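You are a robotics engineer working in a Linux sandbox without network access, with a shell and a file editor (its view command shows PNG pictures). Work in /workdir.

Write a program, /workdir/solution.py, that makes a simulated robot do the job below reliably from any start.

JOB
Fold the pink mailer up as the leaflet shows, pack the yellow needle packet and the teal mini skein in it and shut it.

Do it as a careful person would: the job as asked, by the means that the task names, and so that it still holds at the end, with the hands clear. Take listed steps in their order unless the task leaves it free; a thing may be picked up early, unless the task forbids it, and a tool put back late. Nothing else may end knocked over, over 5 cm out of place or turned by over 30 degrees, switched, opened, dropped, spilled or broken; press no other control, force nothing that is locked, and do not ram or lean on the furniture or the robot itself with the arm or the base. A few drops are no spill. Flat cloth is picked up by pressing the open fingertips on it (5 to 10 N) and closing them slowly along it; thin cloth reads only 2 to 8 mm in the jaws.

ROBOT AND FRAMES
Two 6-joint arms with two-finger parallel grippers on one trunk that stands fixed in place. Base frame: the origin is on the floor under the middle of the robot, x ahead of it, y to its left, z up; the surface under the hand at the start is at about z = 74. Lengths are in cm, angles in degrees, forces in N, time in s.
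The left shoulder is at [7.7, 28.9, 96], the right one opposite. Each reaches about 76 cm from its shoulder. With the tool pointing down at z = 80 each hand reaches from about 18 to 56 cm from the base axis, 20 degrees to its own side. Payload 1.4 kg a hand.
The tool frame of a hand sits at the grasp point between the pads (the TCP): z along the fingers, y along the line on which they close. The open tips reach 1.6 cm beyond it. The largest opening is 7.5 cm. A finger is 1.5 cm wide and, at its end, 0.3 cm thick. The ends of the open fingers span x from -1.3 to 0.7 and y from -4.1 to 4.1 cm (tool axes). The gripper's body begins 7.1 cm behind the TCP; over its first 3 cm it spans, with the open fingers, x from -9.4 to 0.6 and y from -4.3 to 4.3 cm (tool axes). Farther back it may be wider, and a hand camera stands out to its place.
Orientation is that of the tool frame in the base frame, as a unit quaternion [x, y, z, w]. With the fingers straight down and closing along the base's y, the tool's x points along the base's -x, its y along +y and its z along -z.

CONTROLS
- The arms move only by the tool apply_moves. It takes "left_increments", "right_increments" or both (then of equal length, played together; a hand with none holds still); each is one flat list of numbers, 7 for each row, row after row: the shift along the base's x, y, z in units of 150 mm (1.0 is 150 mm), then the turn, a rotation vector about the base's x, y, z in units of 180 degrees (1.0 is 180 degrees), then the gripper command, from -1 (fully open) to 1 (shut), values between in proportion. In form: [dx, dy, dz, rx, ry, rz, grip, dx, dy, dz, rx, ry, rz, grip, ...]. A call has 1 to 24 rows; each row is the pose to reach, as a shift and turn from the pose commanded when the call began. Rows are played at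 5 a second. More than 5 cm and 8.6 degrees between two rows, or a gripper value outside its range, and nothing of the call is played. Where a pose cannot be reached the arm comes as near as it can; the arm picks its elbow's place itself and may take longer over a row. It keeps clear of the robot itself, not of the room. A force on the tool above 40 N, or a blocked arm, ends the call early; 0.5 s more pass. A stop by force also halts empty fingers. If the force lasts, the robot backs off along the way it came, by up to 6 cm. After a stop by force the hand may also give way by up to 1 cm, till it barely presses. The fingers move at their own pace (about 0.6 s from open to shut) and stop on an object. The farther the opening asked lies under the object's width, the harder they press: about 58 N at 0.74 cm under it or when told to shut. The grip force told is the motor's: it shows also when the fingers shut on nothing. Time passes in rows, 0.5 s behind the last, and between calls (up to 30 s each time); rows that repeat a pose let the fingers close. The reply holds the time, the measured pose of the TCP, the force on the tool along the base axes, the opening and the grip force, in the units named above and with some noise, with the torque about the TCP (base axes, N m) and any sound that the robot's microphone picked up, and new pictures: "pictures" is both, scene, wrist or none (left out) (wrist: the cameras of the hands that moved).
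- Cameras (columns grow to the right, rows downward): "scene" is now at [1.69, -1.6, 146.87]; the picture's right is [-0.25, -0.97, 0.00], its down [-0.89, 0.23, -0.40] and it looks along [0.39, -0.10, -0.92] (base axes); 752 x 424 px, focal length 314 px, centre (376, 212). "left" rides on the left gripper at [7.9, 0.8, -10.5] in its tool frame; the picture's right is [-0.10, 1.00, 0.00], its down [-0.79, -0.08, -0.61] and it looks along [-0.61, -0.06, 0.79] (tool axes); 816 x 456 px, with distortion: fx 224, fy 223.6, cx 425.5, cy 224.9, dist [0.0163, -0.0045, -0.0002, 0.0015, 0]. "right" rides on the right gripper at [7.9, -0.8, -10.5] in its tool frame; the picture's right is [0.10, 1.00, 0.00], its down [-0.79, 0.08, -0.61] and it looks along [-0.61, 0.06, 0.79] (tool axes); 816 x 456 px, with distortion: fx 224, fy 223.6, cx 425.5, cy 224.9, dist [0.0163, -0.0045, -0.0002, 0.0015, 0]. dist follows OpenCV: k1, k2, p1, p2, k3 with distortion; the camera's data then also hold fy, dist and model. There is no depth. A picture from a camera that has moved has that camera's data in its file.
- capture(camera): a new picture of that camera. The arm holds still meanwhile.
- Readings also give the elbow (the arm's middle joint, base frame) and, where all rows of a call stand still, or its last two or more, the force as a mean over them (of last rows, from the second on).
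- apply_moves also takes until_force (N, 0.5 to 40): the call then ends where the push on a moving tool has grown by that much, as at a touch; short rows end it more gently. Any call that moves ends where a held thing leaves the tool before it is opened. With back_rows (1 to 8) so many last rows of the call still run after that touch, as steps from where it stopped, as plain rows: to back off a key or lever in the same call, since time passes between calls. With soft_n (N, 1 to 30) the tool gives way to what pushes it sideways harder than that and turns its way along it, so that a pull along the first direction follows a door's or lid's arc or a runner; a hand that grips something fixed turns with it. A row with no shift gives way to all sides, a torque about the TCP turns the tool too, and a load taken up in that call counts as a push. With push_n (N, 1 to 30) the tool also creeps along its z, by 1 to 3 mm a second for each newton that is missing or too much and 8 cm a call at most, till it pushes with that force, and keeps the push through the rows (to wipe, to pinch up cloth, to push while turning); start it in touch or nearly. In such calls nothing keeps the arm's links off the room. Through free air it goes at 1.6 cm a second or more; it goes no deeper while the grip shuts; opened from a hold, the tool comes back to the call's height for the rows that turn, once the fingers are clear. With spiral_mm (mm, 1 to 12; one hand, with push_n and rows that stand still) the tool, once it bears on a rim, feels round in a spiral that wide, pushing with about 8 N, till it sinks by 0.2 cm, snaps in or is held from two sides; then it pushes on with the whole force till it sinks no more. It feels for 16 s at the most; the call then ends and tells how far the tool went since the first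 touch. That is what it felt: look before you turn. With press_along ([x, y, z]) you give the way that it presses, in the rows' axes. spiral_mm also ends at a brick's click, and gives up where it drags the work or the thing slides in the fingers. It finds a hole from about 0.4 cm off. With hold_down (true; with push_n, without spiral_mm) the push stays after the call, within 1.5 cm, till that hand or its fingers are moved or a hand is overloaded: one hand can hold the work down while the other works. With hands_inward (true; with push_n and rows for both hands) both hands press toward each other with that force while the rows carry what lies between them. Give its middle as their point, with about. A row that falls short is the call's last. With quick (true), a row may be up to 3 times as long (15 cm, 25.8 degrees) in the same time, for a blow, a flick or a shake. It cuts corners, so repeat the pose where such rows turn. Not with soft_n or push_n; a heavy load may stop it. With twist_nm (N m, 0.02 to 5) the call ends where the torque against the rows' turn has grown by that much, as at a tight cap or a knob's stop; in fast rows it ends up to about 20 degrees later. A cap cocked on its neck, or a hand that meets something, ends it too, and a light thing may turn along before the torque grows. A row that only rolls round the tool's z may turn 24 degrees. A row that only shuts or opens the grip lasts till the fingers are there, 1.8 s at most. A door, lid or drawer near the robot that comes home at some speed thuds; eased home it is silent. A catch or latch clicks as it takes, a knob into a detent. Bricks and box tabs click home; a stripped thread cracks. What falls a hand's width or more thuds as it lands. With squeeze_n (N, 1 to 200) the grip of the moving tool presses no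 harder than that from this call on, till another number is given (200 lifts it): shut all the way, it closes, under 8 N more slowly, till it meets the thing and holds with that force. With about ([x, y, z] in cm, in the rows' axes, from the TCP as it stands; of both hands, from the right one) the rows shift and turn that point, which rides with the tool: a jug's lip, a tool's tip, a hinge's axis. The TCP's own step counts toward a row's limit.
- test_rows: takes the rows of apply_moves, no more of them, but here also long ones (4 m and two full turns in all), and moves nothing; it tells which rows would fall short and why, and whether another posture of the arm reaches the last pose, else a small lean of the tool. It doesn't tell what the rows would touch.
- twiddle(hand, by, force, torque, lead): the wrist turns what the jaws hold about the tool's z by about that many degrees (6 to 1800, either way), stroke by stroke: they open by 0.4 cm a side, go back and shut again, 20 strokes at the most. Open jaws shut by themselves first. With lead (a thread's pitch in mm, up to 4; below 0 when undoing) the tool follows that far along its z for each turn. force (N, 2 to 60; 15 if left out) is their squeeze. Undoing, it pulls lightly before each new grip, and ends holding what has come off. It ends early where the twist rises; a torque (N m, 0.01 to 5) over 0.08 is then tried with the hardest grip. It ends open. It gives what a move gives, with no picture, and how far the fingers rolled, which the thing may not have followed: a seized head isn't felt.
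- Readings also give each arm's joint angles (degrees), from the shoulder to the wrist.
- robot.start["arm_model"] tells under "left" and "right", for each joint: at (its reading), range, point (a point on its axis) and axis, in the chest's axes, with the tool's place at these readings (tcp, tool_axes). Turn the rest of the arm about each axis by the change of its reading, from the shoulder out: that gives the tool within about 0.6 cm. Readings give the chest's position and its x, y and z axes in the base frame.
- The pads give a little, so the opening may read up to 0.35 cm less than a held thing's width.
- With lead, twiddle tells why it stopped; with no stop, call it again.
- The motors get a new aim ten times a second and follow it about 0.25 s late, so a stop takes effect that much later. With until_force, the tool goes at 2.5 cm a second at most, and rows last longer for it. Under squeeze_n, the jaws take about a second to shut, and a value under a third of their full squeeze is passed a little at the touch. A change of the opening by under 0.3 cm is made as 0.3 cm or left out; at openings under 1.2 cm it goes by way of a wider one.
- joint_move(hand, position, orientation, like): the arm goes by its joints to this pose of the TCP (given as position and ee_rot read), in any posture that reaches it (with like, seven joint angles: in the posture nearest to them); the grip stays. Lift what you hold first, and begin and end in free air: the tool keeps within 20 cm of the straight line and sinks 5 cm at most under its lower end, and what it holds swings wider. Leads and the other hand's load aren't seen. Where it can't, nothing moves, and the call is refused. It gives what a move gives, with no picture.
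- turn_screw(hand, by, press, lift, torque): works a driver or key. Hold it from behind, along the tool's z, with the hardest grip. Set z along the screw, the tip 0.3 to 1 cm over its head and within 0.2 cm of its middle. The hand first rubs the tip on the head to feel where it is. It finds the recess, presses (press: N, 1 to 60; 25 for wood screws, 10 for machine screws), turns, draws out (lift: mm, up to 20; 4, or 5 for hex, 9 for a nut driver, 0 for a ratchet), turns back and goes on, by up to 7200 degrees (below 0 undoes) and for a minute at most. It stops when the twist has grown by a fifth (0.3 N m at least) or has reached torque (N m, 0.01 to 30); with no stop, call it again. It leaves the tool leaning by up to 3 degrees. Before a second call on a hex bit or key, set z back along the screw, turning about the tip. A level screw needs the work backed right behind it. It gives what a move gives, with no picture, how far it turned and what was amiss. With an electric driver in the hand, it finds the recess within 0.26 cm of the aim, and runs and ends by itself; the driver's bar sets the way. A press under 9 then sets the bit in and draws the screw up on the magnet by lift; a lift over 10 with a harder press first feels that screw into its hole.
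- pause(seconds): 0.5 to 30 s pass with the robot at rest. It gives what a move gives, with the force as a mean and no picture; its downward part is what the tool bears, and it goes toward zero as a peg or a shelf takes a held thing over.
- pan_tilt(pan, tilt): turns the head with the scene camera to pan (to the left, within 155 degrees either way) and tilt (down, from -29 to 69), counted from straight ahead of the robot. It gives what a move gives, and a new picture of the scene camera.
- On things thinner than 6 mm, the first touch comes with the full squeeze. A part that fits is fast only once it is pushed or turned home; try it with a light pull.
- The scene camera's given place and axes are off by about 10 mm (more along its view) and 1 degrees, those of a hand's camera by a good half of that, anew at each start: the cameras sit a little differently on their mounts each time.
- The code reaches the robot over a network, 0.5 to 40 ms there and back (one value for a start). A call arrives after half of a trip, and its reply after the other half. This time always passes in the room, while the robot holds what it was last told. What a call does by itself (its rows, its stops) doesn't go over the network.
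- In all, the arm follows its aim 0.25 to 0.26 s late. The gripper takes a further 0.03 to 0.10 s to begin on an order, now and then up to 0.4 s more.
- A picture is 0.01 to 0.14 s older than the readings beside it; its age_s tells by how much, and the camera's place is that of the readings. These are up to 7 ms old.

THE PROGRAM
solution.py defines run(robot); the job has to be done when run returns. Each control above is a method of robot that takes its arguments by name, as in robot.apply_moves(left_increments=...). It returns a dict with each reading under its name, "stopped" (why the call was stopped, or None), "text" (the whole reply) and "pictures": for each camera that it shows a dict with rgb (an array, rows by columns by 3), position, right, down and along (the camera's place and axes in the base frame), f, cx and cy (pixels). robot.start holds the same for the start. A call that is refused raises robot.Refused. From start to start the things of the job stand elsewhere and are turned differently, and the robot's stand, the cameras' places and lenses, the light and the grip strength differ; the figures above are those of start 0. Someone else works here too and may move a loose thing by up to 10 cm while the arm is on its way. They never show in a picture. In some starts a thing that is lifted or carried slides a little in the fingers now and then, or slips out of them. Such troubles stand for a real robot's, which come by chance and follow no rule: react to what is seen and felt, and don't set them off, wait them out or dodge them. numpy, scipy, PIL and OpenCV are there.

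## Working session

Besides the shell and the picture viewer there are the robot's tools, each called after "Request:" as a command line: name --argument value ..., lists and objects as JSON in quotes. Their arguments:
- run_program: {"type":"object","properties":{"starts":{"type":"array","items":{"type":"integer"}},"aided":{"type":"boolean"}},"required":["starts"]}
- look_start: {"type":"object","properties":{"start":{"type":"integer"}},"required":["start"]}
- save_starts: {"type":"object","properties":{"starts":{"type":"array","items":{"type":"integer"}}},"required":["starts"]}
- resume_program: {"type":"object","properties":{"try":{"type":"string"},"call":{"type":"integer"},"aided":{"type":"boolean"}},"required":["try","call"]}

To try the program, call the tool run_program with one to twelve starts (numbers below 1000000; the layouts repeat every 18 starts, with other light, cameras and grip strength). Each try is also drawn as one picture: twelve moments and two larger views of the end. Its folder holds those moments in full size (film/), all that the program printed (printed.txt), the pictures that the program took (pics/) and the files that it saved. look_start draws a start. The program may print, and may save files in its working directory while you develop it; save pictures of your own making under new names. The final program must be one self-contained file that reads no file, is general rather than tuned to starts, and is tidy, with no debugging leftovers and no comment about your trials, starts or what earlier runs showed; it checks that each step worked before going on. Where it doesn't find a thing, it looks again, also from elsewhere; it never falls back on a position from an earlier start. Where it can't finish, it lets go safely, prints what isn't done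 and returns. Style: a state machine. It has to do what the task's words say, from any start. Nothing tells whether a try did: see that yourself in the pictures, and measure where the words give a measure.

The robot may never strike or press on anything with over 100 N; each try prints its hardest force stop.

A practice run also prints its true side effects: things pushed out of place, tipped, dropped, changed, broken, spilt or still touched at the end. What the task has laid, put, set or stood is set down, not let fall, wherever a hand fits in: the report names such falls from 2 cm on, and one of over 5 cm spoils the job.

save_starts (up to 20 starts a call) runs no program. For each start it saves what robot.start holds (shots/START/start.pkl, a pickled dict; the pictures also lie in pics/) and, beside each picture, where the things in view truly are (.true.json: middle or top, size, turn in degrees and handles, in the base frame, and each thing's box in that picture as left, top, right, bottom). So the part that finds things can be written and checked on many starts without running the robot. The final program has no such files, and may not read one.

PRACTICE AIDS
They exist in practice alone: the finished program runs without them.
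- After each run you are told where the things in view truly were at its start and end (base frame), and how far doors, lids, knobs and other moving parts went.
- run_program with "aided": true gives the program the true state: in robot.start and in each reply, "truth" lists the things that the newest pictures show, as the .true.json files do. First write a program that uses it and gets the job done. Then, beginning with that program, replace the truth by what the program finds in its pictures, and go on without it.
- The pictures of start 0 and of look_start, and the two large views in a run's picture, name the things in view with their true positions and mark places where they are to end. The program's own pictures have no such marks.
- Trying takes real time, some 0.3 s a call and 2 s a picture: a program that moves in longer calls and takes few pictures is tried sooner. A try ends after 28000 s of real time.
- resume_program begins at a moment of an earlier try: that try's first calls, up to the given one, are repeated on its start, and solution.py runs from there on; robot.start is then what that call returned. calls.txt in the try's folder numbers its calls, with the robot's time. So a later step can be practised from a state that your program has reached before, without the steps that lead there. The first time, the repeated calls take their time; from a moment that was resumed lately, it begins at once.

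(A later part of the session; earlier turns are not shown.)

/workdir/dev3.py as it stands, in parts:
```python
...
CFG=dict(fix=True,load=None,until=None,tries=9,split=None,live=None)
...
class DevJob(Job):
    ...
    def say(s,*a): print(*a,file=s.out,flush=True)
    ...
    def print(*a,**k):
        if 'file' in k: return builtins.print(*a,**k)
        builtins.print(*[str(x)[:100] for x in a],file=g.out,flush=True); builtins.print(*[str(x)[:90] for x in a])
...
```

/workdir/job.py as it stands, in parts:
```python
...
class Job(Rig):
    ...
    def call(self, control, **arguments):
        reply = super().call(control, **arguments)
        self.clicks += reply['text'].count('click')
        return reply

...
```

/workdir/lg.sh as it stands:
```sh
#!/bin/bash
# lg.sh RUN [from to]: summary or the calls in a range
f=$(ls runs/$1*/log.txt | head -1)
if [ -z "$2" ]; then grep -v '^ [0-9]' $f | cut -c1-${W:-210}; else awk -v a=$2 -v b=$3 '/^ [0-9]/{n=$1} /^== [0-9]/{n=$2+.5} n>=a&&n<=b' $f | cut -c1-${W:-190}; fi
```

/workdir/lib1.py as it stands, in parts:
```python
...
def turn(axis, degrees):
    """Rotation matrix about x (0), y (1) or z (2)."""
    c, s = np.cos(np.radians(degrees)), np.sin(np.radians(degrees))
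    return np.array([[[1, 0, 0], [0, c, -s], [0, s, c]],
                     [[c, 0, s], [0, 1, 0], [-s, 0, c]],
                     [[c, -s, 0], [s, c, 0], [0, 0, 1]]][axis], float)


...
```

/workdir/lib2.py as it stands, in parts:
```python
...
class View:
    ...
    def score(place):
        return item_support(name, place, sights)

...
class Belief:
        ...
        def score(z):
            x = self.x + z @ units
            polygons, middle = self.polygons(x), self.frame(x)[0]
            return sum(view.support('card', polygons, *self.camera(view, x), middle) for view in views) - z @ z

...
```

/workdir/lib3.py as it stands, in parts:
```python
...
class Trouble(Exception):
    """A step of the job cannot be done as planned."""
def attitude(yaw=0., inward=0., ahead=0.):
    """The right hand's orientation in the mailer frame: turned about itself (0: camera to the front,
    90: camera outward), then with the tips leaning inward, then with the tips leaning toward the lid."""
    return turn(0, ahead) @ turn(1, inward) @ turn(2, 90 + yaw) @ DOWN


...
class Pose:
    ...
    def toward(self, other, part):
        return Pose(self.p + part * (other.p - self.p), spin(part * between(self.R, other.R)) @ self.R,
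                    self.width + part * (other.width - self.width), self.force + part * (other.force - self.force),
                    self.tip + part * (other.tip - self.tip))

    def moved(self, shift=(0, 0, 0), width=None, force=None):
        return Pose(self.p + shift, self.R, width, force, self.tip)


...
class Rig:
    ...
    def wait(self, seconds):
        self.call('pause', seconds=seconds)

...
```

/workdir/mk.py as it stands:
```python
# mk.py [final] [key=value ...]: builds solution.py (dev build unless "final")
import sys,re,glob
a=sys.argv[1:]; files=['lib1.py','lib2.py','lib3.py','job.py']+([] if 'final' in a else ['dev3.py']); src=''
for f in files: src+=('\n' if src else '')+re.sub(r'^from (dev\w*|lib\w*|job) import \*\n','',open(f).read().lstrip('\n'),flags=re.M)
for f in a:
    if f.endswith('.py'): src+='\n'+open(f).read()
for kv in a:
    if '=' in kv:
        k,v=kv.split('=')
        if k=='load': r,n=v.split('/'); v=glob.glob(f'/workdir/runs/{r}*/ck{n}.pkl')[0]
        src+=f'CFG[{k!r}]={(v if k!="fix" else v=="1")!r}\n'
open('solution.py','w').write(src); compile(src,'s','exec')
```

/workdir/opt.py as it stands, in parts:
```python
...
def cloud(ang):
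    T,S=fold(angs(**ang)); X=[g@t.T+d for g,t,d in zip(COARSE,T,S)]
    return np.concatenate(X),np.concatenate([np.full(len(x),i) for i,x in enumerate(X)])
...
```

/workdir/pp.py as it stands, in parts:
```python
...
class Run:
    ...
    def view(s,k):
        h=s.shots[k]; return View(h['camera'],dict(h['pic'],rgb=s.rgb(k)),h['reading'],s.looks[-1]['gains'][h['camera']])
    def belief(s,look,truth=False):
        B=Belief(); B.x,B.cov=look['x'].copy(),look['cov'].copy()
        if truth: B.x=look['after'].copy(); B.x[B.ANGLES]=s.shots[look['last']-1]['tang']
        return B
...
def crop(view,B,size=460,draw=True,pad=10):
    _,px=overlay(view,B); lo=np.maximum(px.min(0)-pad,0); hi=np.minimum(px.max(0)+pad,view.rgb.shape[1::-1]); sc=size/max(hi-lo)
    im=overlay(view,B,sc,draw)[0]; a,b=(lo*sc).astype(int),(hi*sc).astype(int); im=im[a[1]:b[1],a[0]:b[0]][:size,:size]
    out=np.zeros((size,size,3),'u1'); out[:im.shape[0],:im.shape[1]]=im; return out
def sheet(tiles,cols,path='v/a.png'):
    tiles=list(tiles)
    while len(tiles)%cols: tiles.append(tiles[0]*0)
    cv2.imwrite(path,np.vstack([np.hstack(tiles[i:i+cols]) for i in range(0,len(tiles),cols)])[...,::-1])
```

```bash
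cd /workdir
mkdir -p old/v101; cp lib1.py lib2.py lib3.py job.py dev3.py old/v101/; sed -n 1,119p lib2.py; cat opt.py
```

```text
from lib1 import *

# ---------------------------------------------------------------- seeing

CAMERA_AT = {side: np.array([7.9, 0.8 * s, -10.45]) for side, s in SIGN.items()}
FINGER_ENDS = np.array([[0.55, 3.93, 1.6], [0.55, -3.93, 1.6]])
TABLE_TINT = np.array([.14, 0., .16])
ITEMS = {'skein': np.array([8.4, 3.3, 3.3]), 'packet': np.array([8.5, 2.4, 1.7])}
PLAN_X, PLAN_Y = np.meshgrid(np.arange(0, 90, .5), np.arange(-70, 70, .5), indexing='ij')


def pick(image, pixels):
    pixels = np.atleast_2d(pixels).astype('f4')
    flat = pixels.reshape(len(pixels), -1, 2)
    values = cv2.remap(image, flat[..., 0], flat[..., 1], cv2.INTER_LINEAR, borderMode=cv2.BORDER_REPLICATE)
    return values.reshape(pixels.shape[:-1] + image.shape[2:])


def read_pose(reading, side):
    return np.array(reading[side + '_position'], float), Rot.from_quat(reading[side + '_ee_rot']).as_matrix()


def white_balance(rgb):
    """Channel gains that give the table, the bluest large surface in view, its usual tint."""
    pixels = cv2.resize(np.asarray(rgb), None, fx=.125, fy=.125, interpolation=cv2.INTER_AREA).reshape(-1, 3) + 1.
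    pixels = pixels[pixels.min(1) > .45 * np.quantile(pixels[:, 1], .8)]
    tint = np.log(pixels / pixels[:, 1:2])
    lilac = tint[:, 2] + .3 * tint[:, 0]
    mode = tint[np.argsort(lilac)[int(.95 * len(lilac))]]
    for _ in range(6):
        mode = np.median(tint[abs(tint - mode).max(1) < .06], 0)
    return np.exp(TABLE_TINT - mode).astype('f4')


def climb(score, x, units, steps=(4, 2, 1, .5)):
    """Pattern search: moves x by multiples of the rows of units for as long as the score grows."""
    best = score(x)
    for step in steps:
        for _ in range(6):
            before = best
            for move in units * step:
                for trial in (x + move, x - move):
                    value = score(trial)
                    if value > best:
                        best, x = value, trial
                        break
            if best == before:
                break
    return best, x


class View:
    """One picture, with its lens, the readings that go with it, and its pixels sorted by colour."""

    def __init__(self, camera, picture, reading, gains):
        self.camera, self.rgb = camera, np.asarray(picture['rgb'])
        self.position = np.array(picture['position'], float)
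        self.axes = Rot.from_matrix(np.c_[picture['right'], picture['down'], picture['along']]).as_matrix()
        self.focal = np.array([picture['f'], picture.get('fy', picture['f'])], float)
        self.centre = np.array([picture['cx'], picture['cy']], float)
        self.dist = np.array(picture.get('dist', np.zeros(5)), float)
        self.joints = {side: inverse(side, *read_pose(reading, side)) for side in SIGN}
        self.widths = {side: reading[side + '_grip_width'] for side in SIGN}
        if camera in SIGN:
            self.mount = read_pose(reading, camera)[1].T @ self.axes
        self.smooth = cv2.GaussianBlur(self.rgb.astype('f4') * gains, (0, 0), 0.7)
        red, green, blue = cv2.split(self.smooth)
        self.pink = red - 1.05 * blue - np.maximum(green - blue, 0)
        self.redness = np.log((red + 4) / (green + 4))
        red, green, blue = cv2.split(cv2.GaussianBlur(self.smooth, (0, 0), 0.8) + 1)
        warm, cool, lit = np.log(red / green), np.log(blue / green), np.maximum(red, green) > 22
        self.colours = {'card': lit & (warm > .25) & (cool > -.16) & (warm - cool > .2),
                        'table': lit & (warm > .05) & (warm < .27) & (cool > .085) & (cool < .28),
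                        'skein': lit & (warm < -.3) & (cool > -.3) & (cool < .15),
                        'packet': lit & (warm > .08) & (warm < .4) & (cool < -.4)}
        self.evidence = {}

    def project(self, points, eye, axes):
        local = (points - eye) @ axes
        depth = np.maximum(local[..., 2], 1e-3)
        x, y = np.clip(local[..., 0] / depth, -2.6, 2.6), np.clip(local[..., 1] / depth, -2.6, 2.6)
        k1, k2, p1, p2, k3 = self.dist
        r = x * x + y * y
        gain = 1 + r * (k1 + r * (k2 + r * k3))
        bent = [x * gain + 2 * p1 * x * y + p2 * (r + 2 * x * x), y * gain + p1 * (r + 2 * y * y) + 2 * p2 * x * y]
        return np.stack(bent, -1) * self.focal + self.centre

    def sees(self, points, eye, axes, border=4):
        local, pixels = (points - eye) @ axes, self.project(points, eye, axes)
        size = np.array(self.rgb.shape[1::-1])
        ahead = (local[..., 2] > 2) & (np.linalg.norm(local[..., :2], axis=-1) < 2.4 * local[..., 2])
        return ahead & np.all((pixels > border) & (pixels < size - 1 - border), -1)

    def silhouette(self, polygons, eye, axes):
        """The mask, at half size, that these polygons in space cover."""
        pixels = self.project(np.concatenate(polygons), eye, axes)
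        pixels = np.round((pixels - .5) * 4).astype(np.int32)
        mask, first = np.zeros(np.array(self.rgb.shape[:2]) // 2, np.uint8), 0
        for polygon in polygons:
            cv2.fillPoly(mask, [pixels[first:first + len(polygon)]], 1, shift=3)
            first += len(polygon)
        return mask

    def support(self, colour, polygons, eye, axes, middle):
        """How well a thing of this shape covers its colour and spares the background, in square cm."""
        if colour not in self.evidence:
            against = self.colours['table'] | self.colours['card']
            weight = np.where(self.colours[colour], 1, np.where(against, -1, -.4 * (self.smooth[..., 1] > 70)))
            self.evidence[colour] = cv2.resize(weight.astype('f4'), None, fx=.5, fy=.5, interpolation=cv2.INTER_AREA)
        mask = self.silhouette(polygons, eye, axes)
        covered = cv2.mean(self.evidence[colour], mask)[0] * cv2.countNonZero(mask)
        return covered * (2 * np.linalg.norm(middle - eye) / self.focal[0]) ** 2

    def plan(self, mask, eye, axes, height=0.):
        """A mask as seen from straight above, on the grid PLAN_X, PLAN_Y, if all lay this high over the table."""
        points = np.stack([PLAN_X, PLAN_Y, np.full(PLAN_X.shape, TABLE + height)], -1)
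        return pick(mask.astype('f4'), self.project(points, eye, axes)) * self.sees(points, eye, axes, 1)


# offline: which attitude keeps a hand clear?
from geo import *
@functools.lru_cache(None)
def eqs(side,w): return {n:ConvexHull(P).equations for n,P in hand_parts(side,w).items()}
COARSE=[g[::2] for g in GRID]
def cloud(ang):
    T,S=fold(angs(**ang)); X=[g@t.T+d for g,t,d in zip(COARSE,T,S)]
    return np.concatenate(X),np.concatenate([np.full(len(x),i) for i,x in enumerate(X)])
def score(X,idx,side,pt,R,w,tip=TIP,x=44,near=1.6,other=None,say=False):
    M=np.diag([-SIGN[side],1,1.]); pt=np.array(pt,float); p=M@(pt-R@tip); Rm=M@R*[1,-SIGN[side],1]; F=turn(2,-90); o=np.array([x,0,74.])
    q=inverse(side,o+F@p,F@Rm); res={'q':-9 if q is None else min(joint_margin(q)/8,(q[2]-28)/8)}
    if res['q']<0 and not say: return res['q']
    keep=np.linalg.norm(X-M@pt,axis=1)>near; L=(X[keep]-p)@Rm; I=idx[keep]; m=(abs(L[:,1])<8)&(L[:,2]<4)&(L[:,2]>-24)&(abs(L[:,0])<13); L,I=L[m],I[m]; names=list(AB.values())
    O=None if other is None else (other-p)@Rm
    for n,E in eqs(side,w).items():
        if len(L):
            d=(L@E[:,:3].T+E[:,3]).max(1)-CARD/2
            if n[0]=='f': d=d*np.clip(3/np.linalg.norm(L-tip,axis=1),.4,3)*2.5
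            k=d.argmin(); res[n+'/'+names[I[k]]]=d[k]
        if O is not None: res[n+'/other']=(O@E[:,:3].T+E[:,3]).max(1).min()-1
    for n,P in arm_parts(side,o+F@p,F@Rm,w).items():
        z=P[:,2]-74
        res[n+'/table']=(z[4:] if n in('f+','f-') else z).min()
        res[n+'/plat']=np.maximum(P[:,0]-16,P[:,2]-84).min()-1
        if n in('link','swaym','pitchm','fore'):
            Q=(P-o)@F; c=Q.mean(0); mm=np.linalg.norm(X-c,axis=1)<(16 if n=='fore' else 9)
            if mm.any(): res[n+'/card']=sdist(Q,X[mm]).min()
    if say: return ' '.join(f'{k}:{v:.1f}' for k,v in sorted(res.items(),key=lambda t:t[1])[:3])
    return min(res.values())
def hand_cloud(side,pt,R,w,x=44,tip=TIP):
    st=mo({},x,**{side:(pt,R,w,tip)}); return np.concatenate([surf(P,1.5) for n,P in st.parts()[side].items() if n!='fore'])
def best(ang,pt,w=0,tip=TIP,side='right',yaws=range(-105,151,15),inw=range(-30,61,15),ahd=range(-30,61,15),top=5,**k):
    X,idx=cloud(ang); r=sorted(((score(X,idx,side,pt,attitude(*a),w,tip,**k),a) for a in itertools.product(yaws,inw,ahd)),reverse=True)
    for s,a in r[:top]: print('  ',a,score(X,idx,side,pt,attitude(*a),w,tip,say=True,**k))
def check(ang,pt,a,w=0,tip=TIP,side='right',**k):
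    X,idx=cloud(ang); return score(X,idx,side,pt,attitude(*a) if len(np.shape(a))==1 else a,w,tip,say=True,**k)
```

```bash
cd /workdir; cat > exp/slip.py <<'E'
_move=DevJob.move
def move(s,step=3.,squeeze=None,carrying=False,**paths):
    side,path=next(iter(paths.items()))
    if carrying and isinstance(path,list) and len(path)==6 and not getattr(s,'slipped',0):
        s.slipped=1; k=float(CFG['at']); i=int(k)
        _move(s,step,squeeze,True,**{side:path[:i+1]+[path[i].toward(path[i+1],k-i)]})
        _move(s,step,200,False,**{side:s.arms[side].aim.moved(width=4.2)}); s.wait(1)
        _move(s,step,200,False,**{side:s.arms[side].aim.moved(width=0)})
        s.call('capture',camera='scene'); s.say({k:t for k,t in s.truth.items() if 'packet' in k or 'skein' in k})
        raise Trouble('slip')
    return _move(s,step,squeeze,carrying,**paths)
DevJob.move=move
E
python3 mk.py exp/slip.py fix=0 at=2.75 until=shut load=101_start49/450
```

```text
(no output)
```

Request:
resume_program --try "101_start49" --call 450 --aided true

```text
start 49: the program ran to its end; ended at 1024 s after 64 calls; force stops 0; side effects: yellow needle packet was let fall 4 cm into its place; picture: runs/102_start49/film.png
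truly, at the start (base frame, cm): pink mailer middle [46.7, 12.5, 74.1], turned -131.0 degrees; yellow needle packet middle [47.0, -12.0, 74.8], turned -40.0 degrees; pink mailer inside top [47.0, 12.2, 74.3], turned -131.0 degrees; teal mini skein middle [52.3, 33.0, 75.7], turned -1.0 degrees; pink mailer left front ear middle [47.5, 27.1, 74.1], turned to -0.0 degrees (shut 90.0, open 0.0)
truly, at the end (base frame, cm): pink mailer middle [35.9, 0.7, 74.1], turned -90.0 degrees; yellow needle packet middle [33.1, -5.2, 78.2], turned 0.0 degrees; pink mailer inside top [36.3, 0.7, 74.3], turned -90.0 degrees; teal mini skein middle [36.2, 3.8, 76.0], turned 1.0 degrees; pink mailer left wall top middle [35.9, 9.7, 80.4], turned to 90.8 degrees (shut 90.0, open 0.0); pink mailer right wall top middle [36.0, -8.4, 80.5], turned to 89.7 degrees (shut 90.0, open 0.0); pink mailer left lid wing middle [40.7, 8.8, 86.6], turned to 92.9 degrees (shut 90.0, open 0.0); pink mailer right lid wing middle [40.8, -7.3, 86.6], turned to 94.1 degrees (shut 90.0, open 0.0); pink mailer left outer wall middle [35.9, 10.0, 77.3], turned to 89.6 degrees (shut 90.0, open 0.0); pink mailer right outer wall middle [36.0, -8.7, 77.3], turned to 89.6 degrees (shut 90.0, open 0.0); pink mailer left inner wall middle [35.9, 9.3, 77.3], turned to 88.6 degrees (shut 90.0, open 0.0); pink mailer right inner wall middle [36.0, -8.0, 77.4], turned to 89.6 degrees (shut 90.0, open 0.0); pink mailer tuck flap middle [42.0, 0.7, 93.5], turned to 61.8 degrees (shut 90.0, open 0.0); pink mailer front wall middle [30.0, 0.6, 77.3], turned to 90.2 degrees (shut 90.0, open 0.0); pink mailer lid middle [43.1, 0.7, 86.1], turned to -10.8 degrees (shut 90.0, open 0.0); pink mailer back wall middle [41.9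, 0.7, 77.3], turned to 89.3 degrees (shut 90.0, open 0.0)
truly, parts that move: pink mailer left front ear turns from 90 (shut) to 0 (open) degrees: -0 at the start, -10.9 to 145 on the way, 89.5 at the end; pink mailer front wall turns from 90 (shut) to 0 (open) degrees: 0 at the start, 0 to 140.1 on the way, 90.2 at the end; pink mailer right front ear turns from 90 (shut) to 0 (open) degrees: -0 at the start, -10.9 to 144.1 on the way, 89.5 at the end; pink mailer left outer wall turns from 90 (shut) to 0 (open) degrees: -0 at the start, -0.3 to 90.3 on the way, 89.6 at the end; pink mailer left wall top turns from 90 (shut) to 0 (open) degrees: 0 at the start, -1.4 to 98.4 on the way, 90.8 at the end; pink mailer left inner wall turns from 90 (shut) to 0 (open) degrees: 0 at the start, -0.1 to 109.9 on the way, 88.6 at the end; pink mailer left back ear turns from 90 (shut) to 0 (open) degrees: 0 at the start, -1 to 136.2 on the way, 89.5 at the end; pink mailer back wall turns from 90 (shut) to 0 (open) degrees: -0 at the start, -0.1 to 141.7 on the way, 89.3 at the end
pack packet was cut short: slip
park packet was cut short: no hand gets at the packet
park packet was cut short: no hand gets at the packet
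park packet was cut short: no hand gets at the packet
park packet was cut short: no hand gets at the packet
Gave up at the step park packet - not done: packing the packet, shutting the lid
```

```bash
cd /workdir; W=400 ./lg.sh 102_start49 450 490; grep -a "^{" runs/102_start49/log.txt | cut -c1-700; python3 - <<'P'
from pp import *
r=Run('102_start49'); L=[l for l in r.looks if l['kind']=='review'][0]; T=[]
for k in range(L['first'],L['last']):
    v=r.view(k); B=r.belief(L); B.x=L['after']; T.append(crop(v,B,420,False))
sheet(T,3)
P
```

```text
== 450 pack packet [ 35.9   0.7 -90. ] front=90 back=89 lid=-11 flap=62 RW=94 LW=93 t=949
 451 take:6 R[37.6 0.3 6.6] e[-0. -0.9 -0.4] f[1 1 1] w6.5 [35.9 0.7 -90. ] front=90 back=89 lid=-11 flap=62 RFE=90 RBE=90 RO=90 RT=90 RI=90 RW=94 LFE=90 LBE=90 LO=90 LT=91 LI=89 LW=93 
 454 take:14 R[38. 0.3 0.6] e[-0.2 -0.6 -0.2] f[0 -1 1] w6.5 
 455 take:15 R[38. 0.5 0.5] e[-0.1 -0.4 -0.3] f[-1 0 0] w2.3 
 456 take:19 R[38.3 1.4 2.5] e[0.2 0.5 0.2] f[-1 -1 -1] w2.3 
 BAD glance err[ 0.2 -0.8 0.2] LW=99/93
 459 pack:16 R[5.3 -3.6 8.6] e[-0.2 -0.1 -0.1] f[1 -1 0] w2.3 
 460 pack:16 R[5.5 -3.6 8.6] e[-0. -0.1 -0.1] f[1 -1 0] w4.2 
 462 pack:16 R[5.4 -3.6 8.6] e[-0.1 -0.1 -0.1] f[2 -1 0] w0.0 
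{'yellow needle packet': {'name': 'yellow needle packet', 'centre': [33.1, -5.2, 78.2], 'size': [8.5, 2.4, 1.7], 'yaw': 0.0, 'tilt': 52, 'foot_top_z': [74.3, 82.0], 'n': 463}, 'teal mini skein': {'name': 'teal mini skein', 'centre': [36.2, 3.8, 76.0], 'size': [8.8, 3.5, 3.6], 'yaw': 1.0, 'tilt': 22, 'foot_top_z': [73.5, 78.5], 'n': 463}}
pack packet was cut short: slip
 464 back_off:5 L[-20.9 -5.5 21.9] e[-0. 0.3 0.1] f[1 0 -2] w7.5 
 465 back_off:5 R[5.1 -6.2 15.9] e[-0.3 0. 0.1] f[0 0 0] w1.5 
 466 withdraw:4 L[-19.4 -5.6 13.8] e[-0.4 -0.7 -0.2] f[-1 0 0] w7.5 
 467 withdraw:4 R[19. -4.8 13.9] e[0. 0.3 -0.1] f[0 -1 0] w7.5 
 review err[ 0.2 -0.8 0.3] LW=97/93
== 471 search packet [ 35.9   0.7 -90. ] front=90 back=89 lid=-11 flap=62 RW=94 LW=93 t=978
 472 search:3 L[-40.3 -8. 26.4] e[-0.2 0.1 0. ] f[0 -1 0] w7.5 R[40.4 -7.6 26.1] e[0.5 0.8 -0.2] f[0 -1 -1] w7.5 
 477 withdraw:4 L[-19.3 -5.5 13.8] e[-0.3 -0.6 -0.2] f[-1 0 1] w7.5 
 478 withdraw:4 R[19.1 -5.7 13.9] e[0.1 -0.6 -0.1] f[1 1 1] w7.5 
 review err[ 0.2 -0.8 0.3] packet[ 0.3 -4.8 75. ]
== 482 park packet [ 35.9   0.7 -90. ] front=90 back=89 lid=-11 flap=62 RW=94 LW=93 t=990
park packet was cut short: no hand gets at the packet
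 483 back_off:5 L[-20.9 -5.7 21.5] e[-0.1 0.2 0.1] f[1 0 -1] w7.5 
 484 back_off:5 R[20.6 -6. 21.5] e[-0.1 0.2 0.1] f[-1 0 0] w7.5 
 485 withdraw:4 L[-19.3 -5.6 13.9] e[-0.3 -0.7 -0.1] f[0 0 0] w7.5 
 486 withdraw:4 R[19.2 -5.7 13.8] e[0.2 -0.6 -0.2] f[0 0 1] w7.5 
 review err[ 0.2 -0.8 0.3] packet[ 0.3 -4.8 75. ]
{'yellow needle packet': {'name': 'yellow needle packet', 'centre': [33.1, -5.2, 78.2], 'size': [8.5, 2.4, 1.7], 'yaw': 0.0, 'tilt': 52, 'foot_top_z': [74.3, 82.0], 'n': 463}, 'teal mini skein': {'name': 'teal mini skein', 'centre': [36.2, 3.8, 76.0], 'size': [8.8, 3.5, 3.6], 'yaw': 1.0, 'tilt': 22, 'foot_top_z': [73.5, 78.5], 'n': 463}}
```

View /workdir/v/a.png

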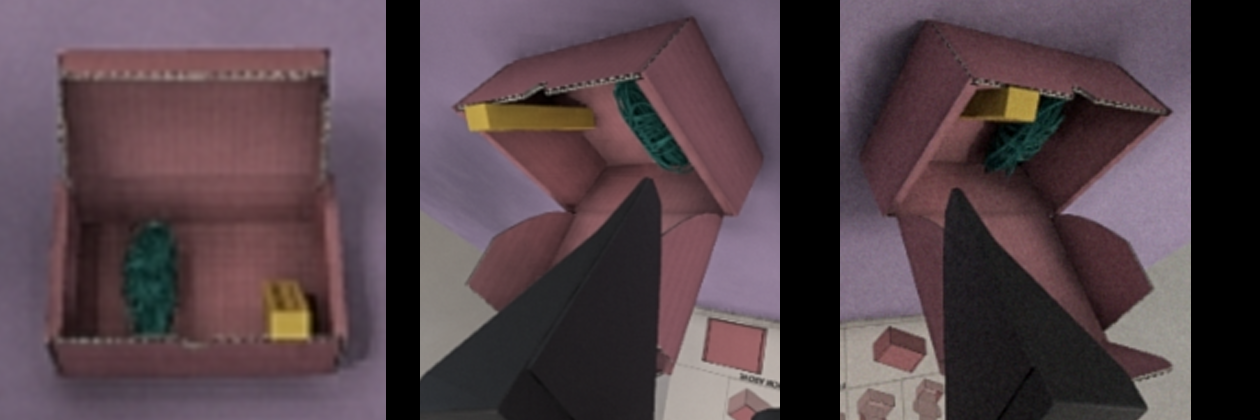

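```bash
cd /workdir; grep -n "def angs" -A6 geo.py; grep -n "def polygons" -A8 lib2.py; grep -n "^PANELS" -B2 -A6 lib1.py; python3 - <<'P'
from opt import *
ang=dict(front=90,back=89,lid=-6,flap=62,RW=94,LW=94,RFE=90,RBE=90,LFE=90,LBE=90,RO=90,RT=90,RI=90,LO=90,LT=90,LI=90)
X,idx=cloud(ang)
for pt in ((2.5,.4,1.1),(4,0,1.1),(6,-1,1.1),(2.5,-4,5.3),(5,-4,5.3),(6.5,-4,5.3),(2.5,-1.6,1.1)):
  for psi in (-30,0,30):
    r=sorted(((score(X,idx,'right',pt,turn(2,psi)@attitude(0,i,a),4.6,x=36.5,near=.1),(i,a)) for i in (0,-10,-20,-30) for a in (15,22,32,40)),reverse=True)
    print(pt,psi,[(round(s,1),a) for s,a in r[:4]], score(X,idx,'right',pt,turn(2,psi)@attitude(0,*r[0][1]),4.6,x=36.5,near=.1,say=True))
P
```

```text
34:def angs(**k):
35-    a=np.zeros(len(PANELS))
36-    for n,i in PANEL.items(): a[i]=k.get(AB[n],0)
37-    return a
38-def sdist(P,X):
39-    eq=ConvexHull(P).equations; return (X@eq[:,:3].T+eq[:,3]).max(1)
40-def surf(P,step=.8):
368:    def polygons(self, x=None):
369-        """The panels' outlines in the base frame."""
370-        origin, frame = self.frame(x)
371-        return [origin + corners @ frame.T for corners in panel_corners((self.x if x is None else x)[self.ANGLES])]
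372-
373-    def misfit(self, view, x=None):
374-        """The share of the mailer's silhouette that shows table, or that card next to it sticks out by."""
375-        mask = view.silhouette(self.polygons(x), *self.camera(view, x))
376-        inner, outer, around = (cv2.morphologyEx(mask, kind, np.ones((size, size), 'u1')) > 0 for kind, size in
125-
126-
127:PANELS = cut_blank()
128-PANEL = {name: i for i, name in enumerate(PANELS)}
129-OUTLINES = [np.c_[outline, np.zeros(len(outline))] for _, _, _, outline in PANELS.values()]
130-
131-
132-def fold(angles):
133-    """Each panel's rotation and shift from the flat blank's coordinates to the mailer frame."""
(2.5, 0.4, 1.1) -30 [(np.float64(0.1), (-10, 40)), (np.float64(-0.2), (0, 40)), (np.float64(-0.5), (0, 32)), (np.float64(-0.5), (-20, 40))] f-/front:0.1 f+/base:0.5 body/front:0.5
(2.5, 0.4, 1.1) 0 [(np.float64(0.6), (0, 32)), (np.float64(0.6), (0, 40)), (np.float64(0.4), (-10, 32)), (np.float64(0.2), (-10, 40))] f-/RW:0.6 body/RW:0.9 f+/base:1.2
(2.5, 0.4, 1.1) 30 [(np.float64(0.4), (-10, 32)), (np.float64(0.2), (0, 32)), (np.float64(-0.2), (0, 40)), (np.float64(-0.3), (-10, 22))] f+/front:0.4 body/front:0.5 f-/RT:1.0
(4, 0, 1.1) -30 [(np.float64(-0.1), (-10, 40)), (-0.1, (-30, 32)), (np.float64(-0.2), (-20, 40)), (-0.2, (-30, 22))] f-/front:-0.1 f+/base:0.1 body/front:0.4
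(4, 0, 1.1) 0 [(np.float64(0.5), (-10, 40)), (np.float64(0.3), (-10, 32)), (np.float64(-0.1), (-10, 22)), (np.float64(-0.2), (-20, 40))] f-/front:0.5 body/front:0.5 f+/base:0.5
(4, 0, 1.1) 30 [(np.float64(0.0), (-10, 22)), (np.float64(-0.2), (-20, 32)), (np.float64(-0.2), (-20, 22)), (np.float64(-0.3), (-20, 15))] f-/lid:0.0 body/lid:0.2 f+/base:0.5
(6, -1, 1.1) -30 [(np.float64(-0.4), (-20, 40)), (np.float64(-0.7), (-10, 40)), (np.float64(-0.7), (-10, 32)), (np.float64(-0.9), (-20, 32))] f+/base:-0.4 f-/front:-0.4 body/front:0.4
(6, -1, 1.1) 0 [(np.float64(-0.3), (-20, 22)), (np.float64(-0.3), (-20, 32)), (np.float64(-0.3), (-20, 40)), (np.float64(-0.4), (-10, 40))] f+/base:-0.3 f-/RW:-0.0 body/RW:0.3
(6, -1, 1.1) 30 [(np.float64(-0.4), (-20, 15)), (np.float64(-0.6), (-20, 22)), (np.float64(-0.6), (-30, 22)), (np.float64(-0.6), (-30, 15))] f+/base:-0.4 f-/RI:-0.1 body/front:0.2
(2.5, -4, 5.3) -30 [(np.float64(-0.4), (-20, 15)), (np.float64(-0.5), (-10, 15)), (-0.6, (-30, 22)), (np.float64(-0.6), (-20, 22))] swaym/card:-0.4 f-/front:-0.2 f+/lid:0.5
(2.5, -4, 5.3) 0 [(np.float64(1.3), (-10, 15)), (np.float64(1.1), (-20, 15)), (np.float64(1.1), (-10, 22)), (np.float64(1.0), (-20, 22))] body/flap:1.3 f+/front:1.4 f-/front:1.6
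(2.5, -4, 5.3) 30 [(np.float64(-0.2), (0, 15)), (np.float64(-0.2), (-10, 15)), (np.float64(-0.3), (0, 22)), (np.float64(-0.3), (-10, 22))] f+/front:-0.2 body/flap:0.9 f-/lid:1.8
(5, -4, 5.3) -30 [(-0.2, (-30, 40)), (np.float64(-0.5), (-20, 22)), (np.float64(-0.5), (-20, 15)), (np.float64(-0.6), (-30, 22))] f-/front:-0.8 q:-0.2 body/lid:2.0
(5, -4, 5.3) 0 [(np.float64(1.0), (-30, 15)), (np.float64(0.9), (-20, 22)), (np.float64(0.8), (-30, 22)), (np.float64(0.8), (-20, 15))] f+/front:1.0 body/flap:1.2 swaym/card:1.4
(5, -4, 5.3) 30 [(np.float64(-0.7), (0, 15)), (np.float64(-0.9), (-20, 15)), (np.float64(-1.0), (0, 22)), (np.float64(-1.0), (0, 40))] f+/front:-0.7 f-/RW:0.5 body/RW:0.7
(6.5, -4, 5.3) -30 [(np.float64(-0.5), (-20, 22)), (np.float64(-0.7), (-30, 22)), (np.float64(-0.7), (-30, 32)), (np.float64(-0.7), (-30, 40))] f-/front:-0.5 body/RW:0.0 swaym/card:0.8
(6.5, -4, 5.3) 0 [(np.float64(-0.5), (-30, 15)), (np.float64(-0.6), (-10, 15)), (np.float64(-0.6), (-10, 22)), (np.float64(-0.7), (-10, 32))] f-/RI:-0.5 body/RW:1.0 f+/front:1.2
(6.5, -4, 5.3) 30 [(np.float64(-1.0), (-20, 32)), (np.float64(-1.0), (-20, 22)), (np.float64(-1.0), (-20, 15)), (np.float64(-1.0), (0, 22))] f+/front:-1.0 f-/RT:-0.9 cam/plat:0.5
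(2.5, -1.6, 1.1) -30 [(np.float64(-0.2), (-10, 22)), (-0.4, (-30, 22)), (np.float64(-0.4), (-20, 32)), (np.float64(-0.4), (-10, 32))] f+/lid:-0.2 f-/RW:-0.1 body/lid:-0.0
(2.5, -1.6, 1.1) 0 [(np.float64(0.6), (0, 22)), (np.float64(0.5), (-10, 22)), (np.float64(0.2), (-10, 32)), (np.float64(0.2), (0, 32))] f-/RW:0.6 body/RW:0.9 f+/base:1.2
(2.5, -1.6, 1.1) 30 [(np.float64(0.2), (0, 22)), (np.float64(-0.0), (-10, 15)), (np.float64(-0.2), (-10, 22)), (np.float64(-0.3), (0, 15))] f+/front:0.2 f-/lid:0.4 body/lid:0.5
```

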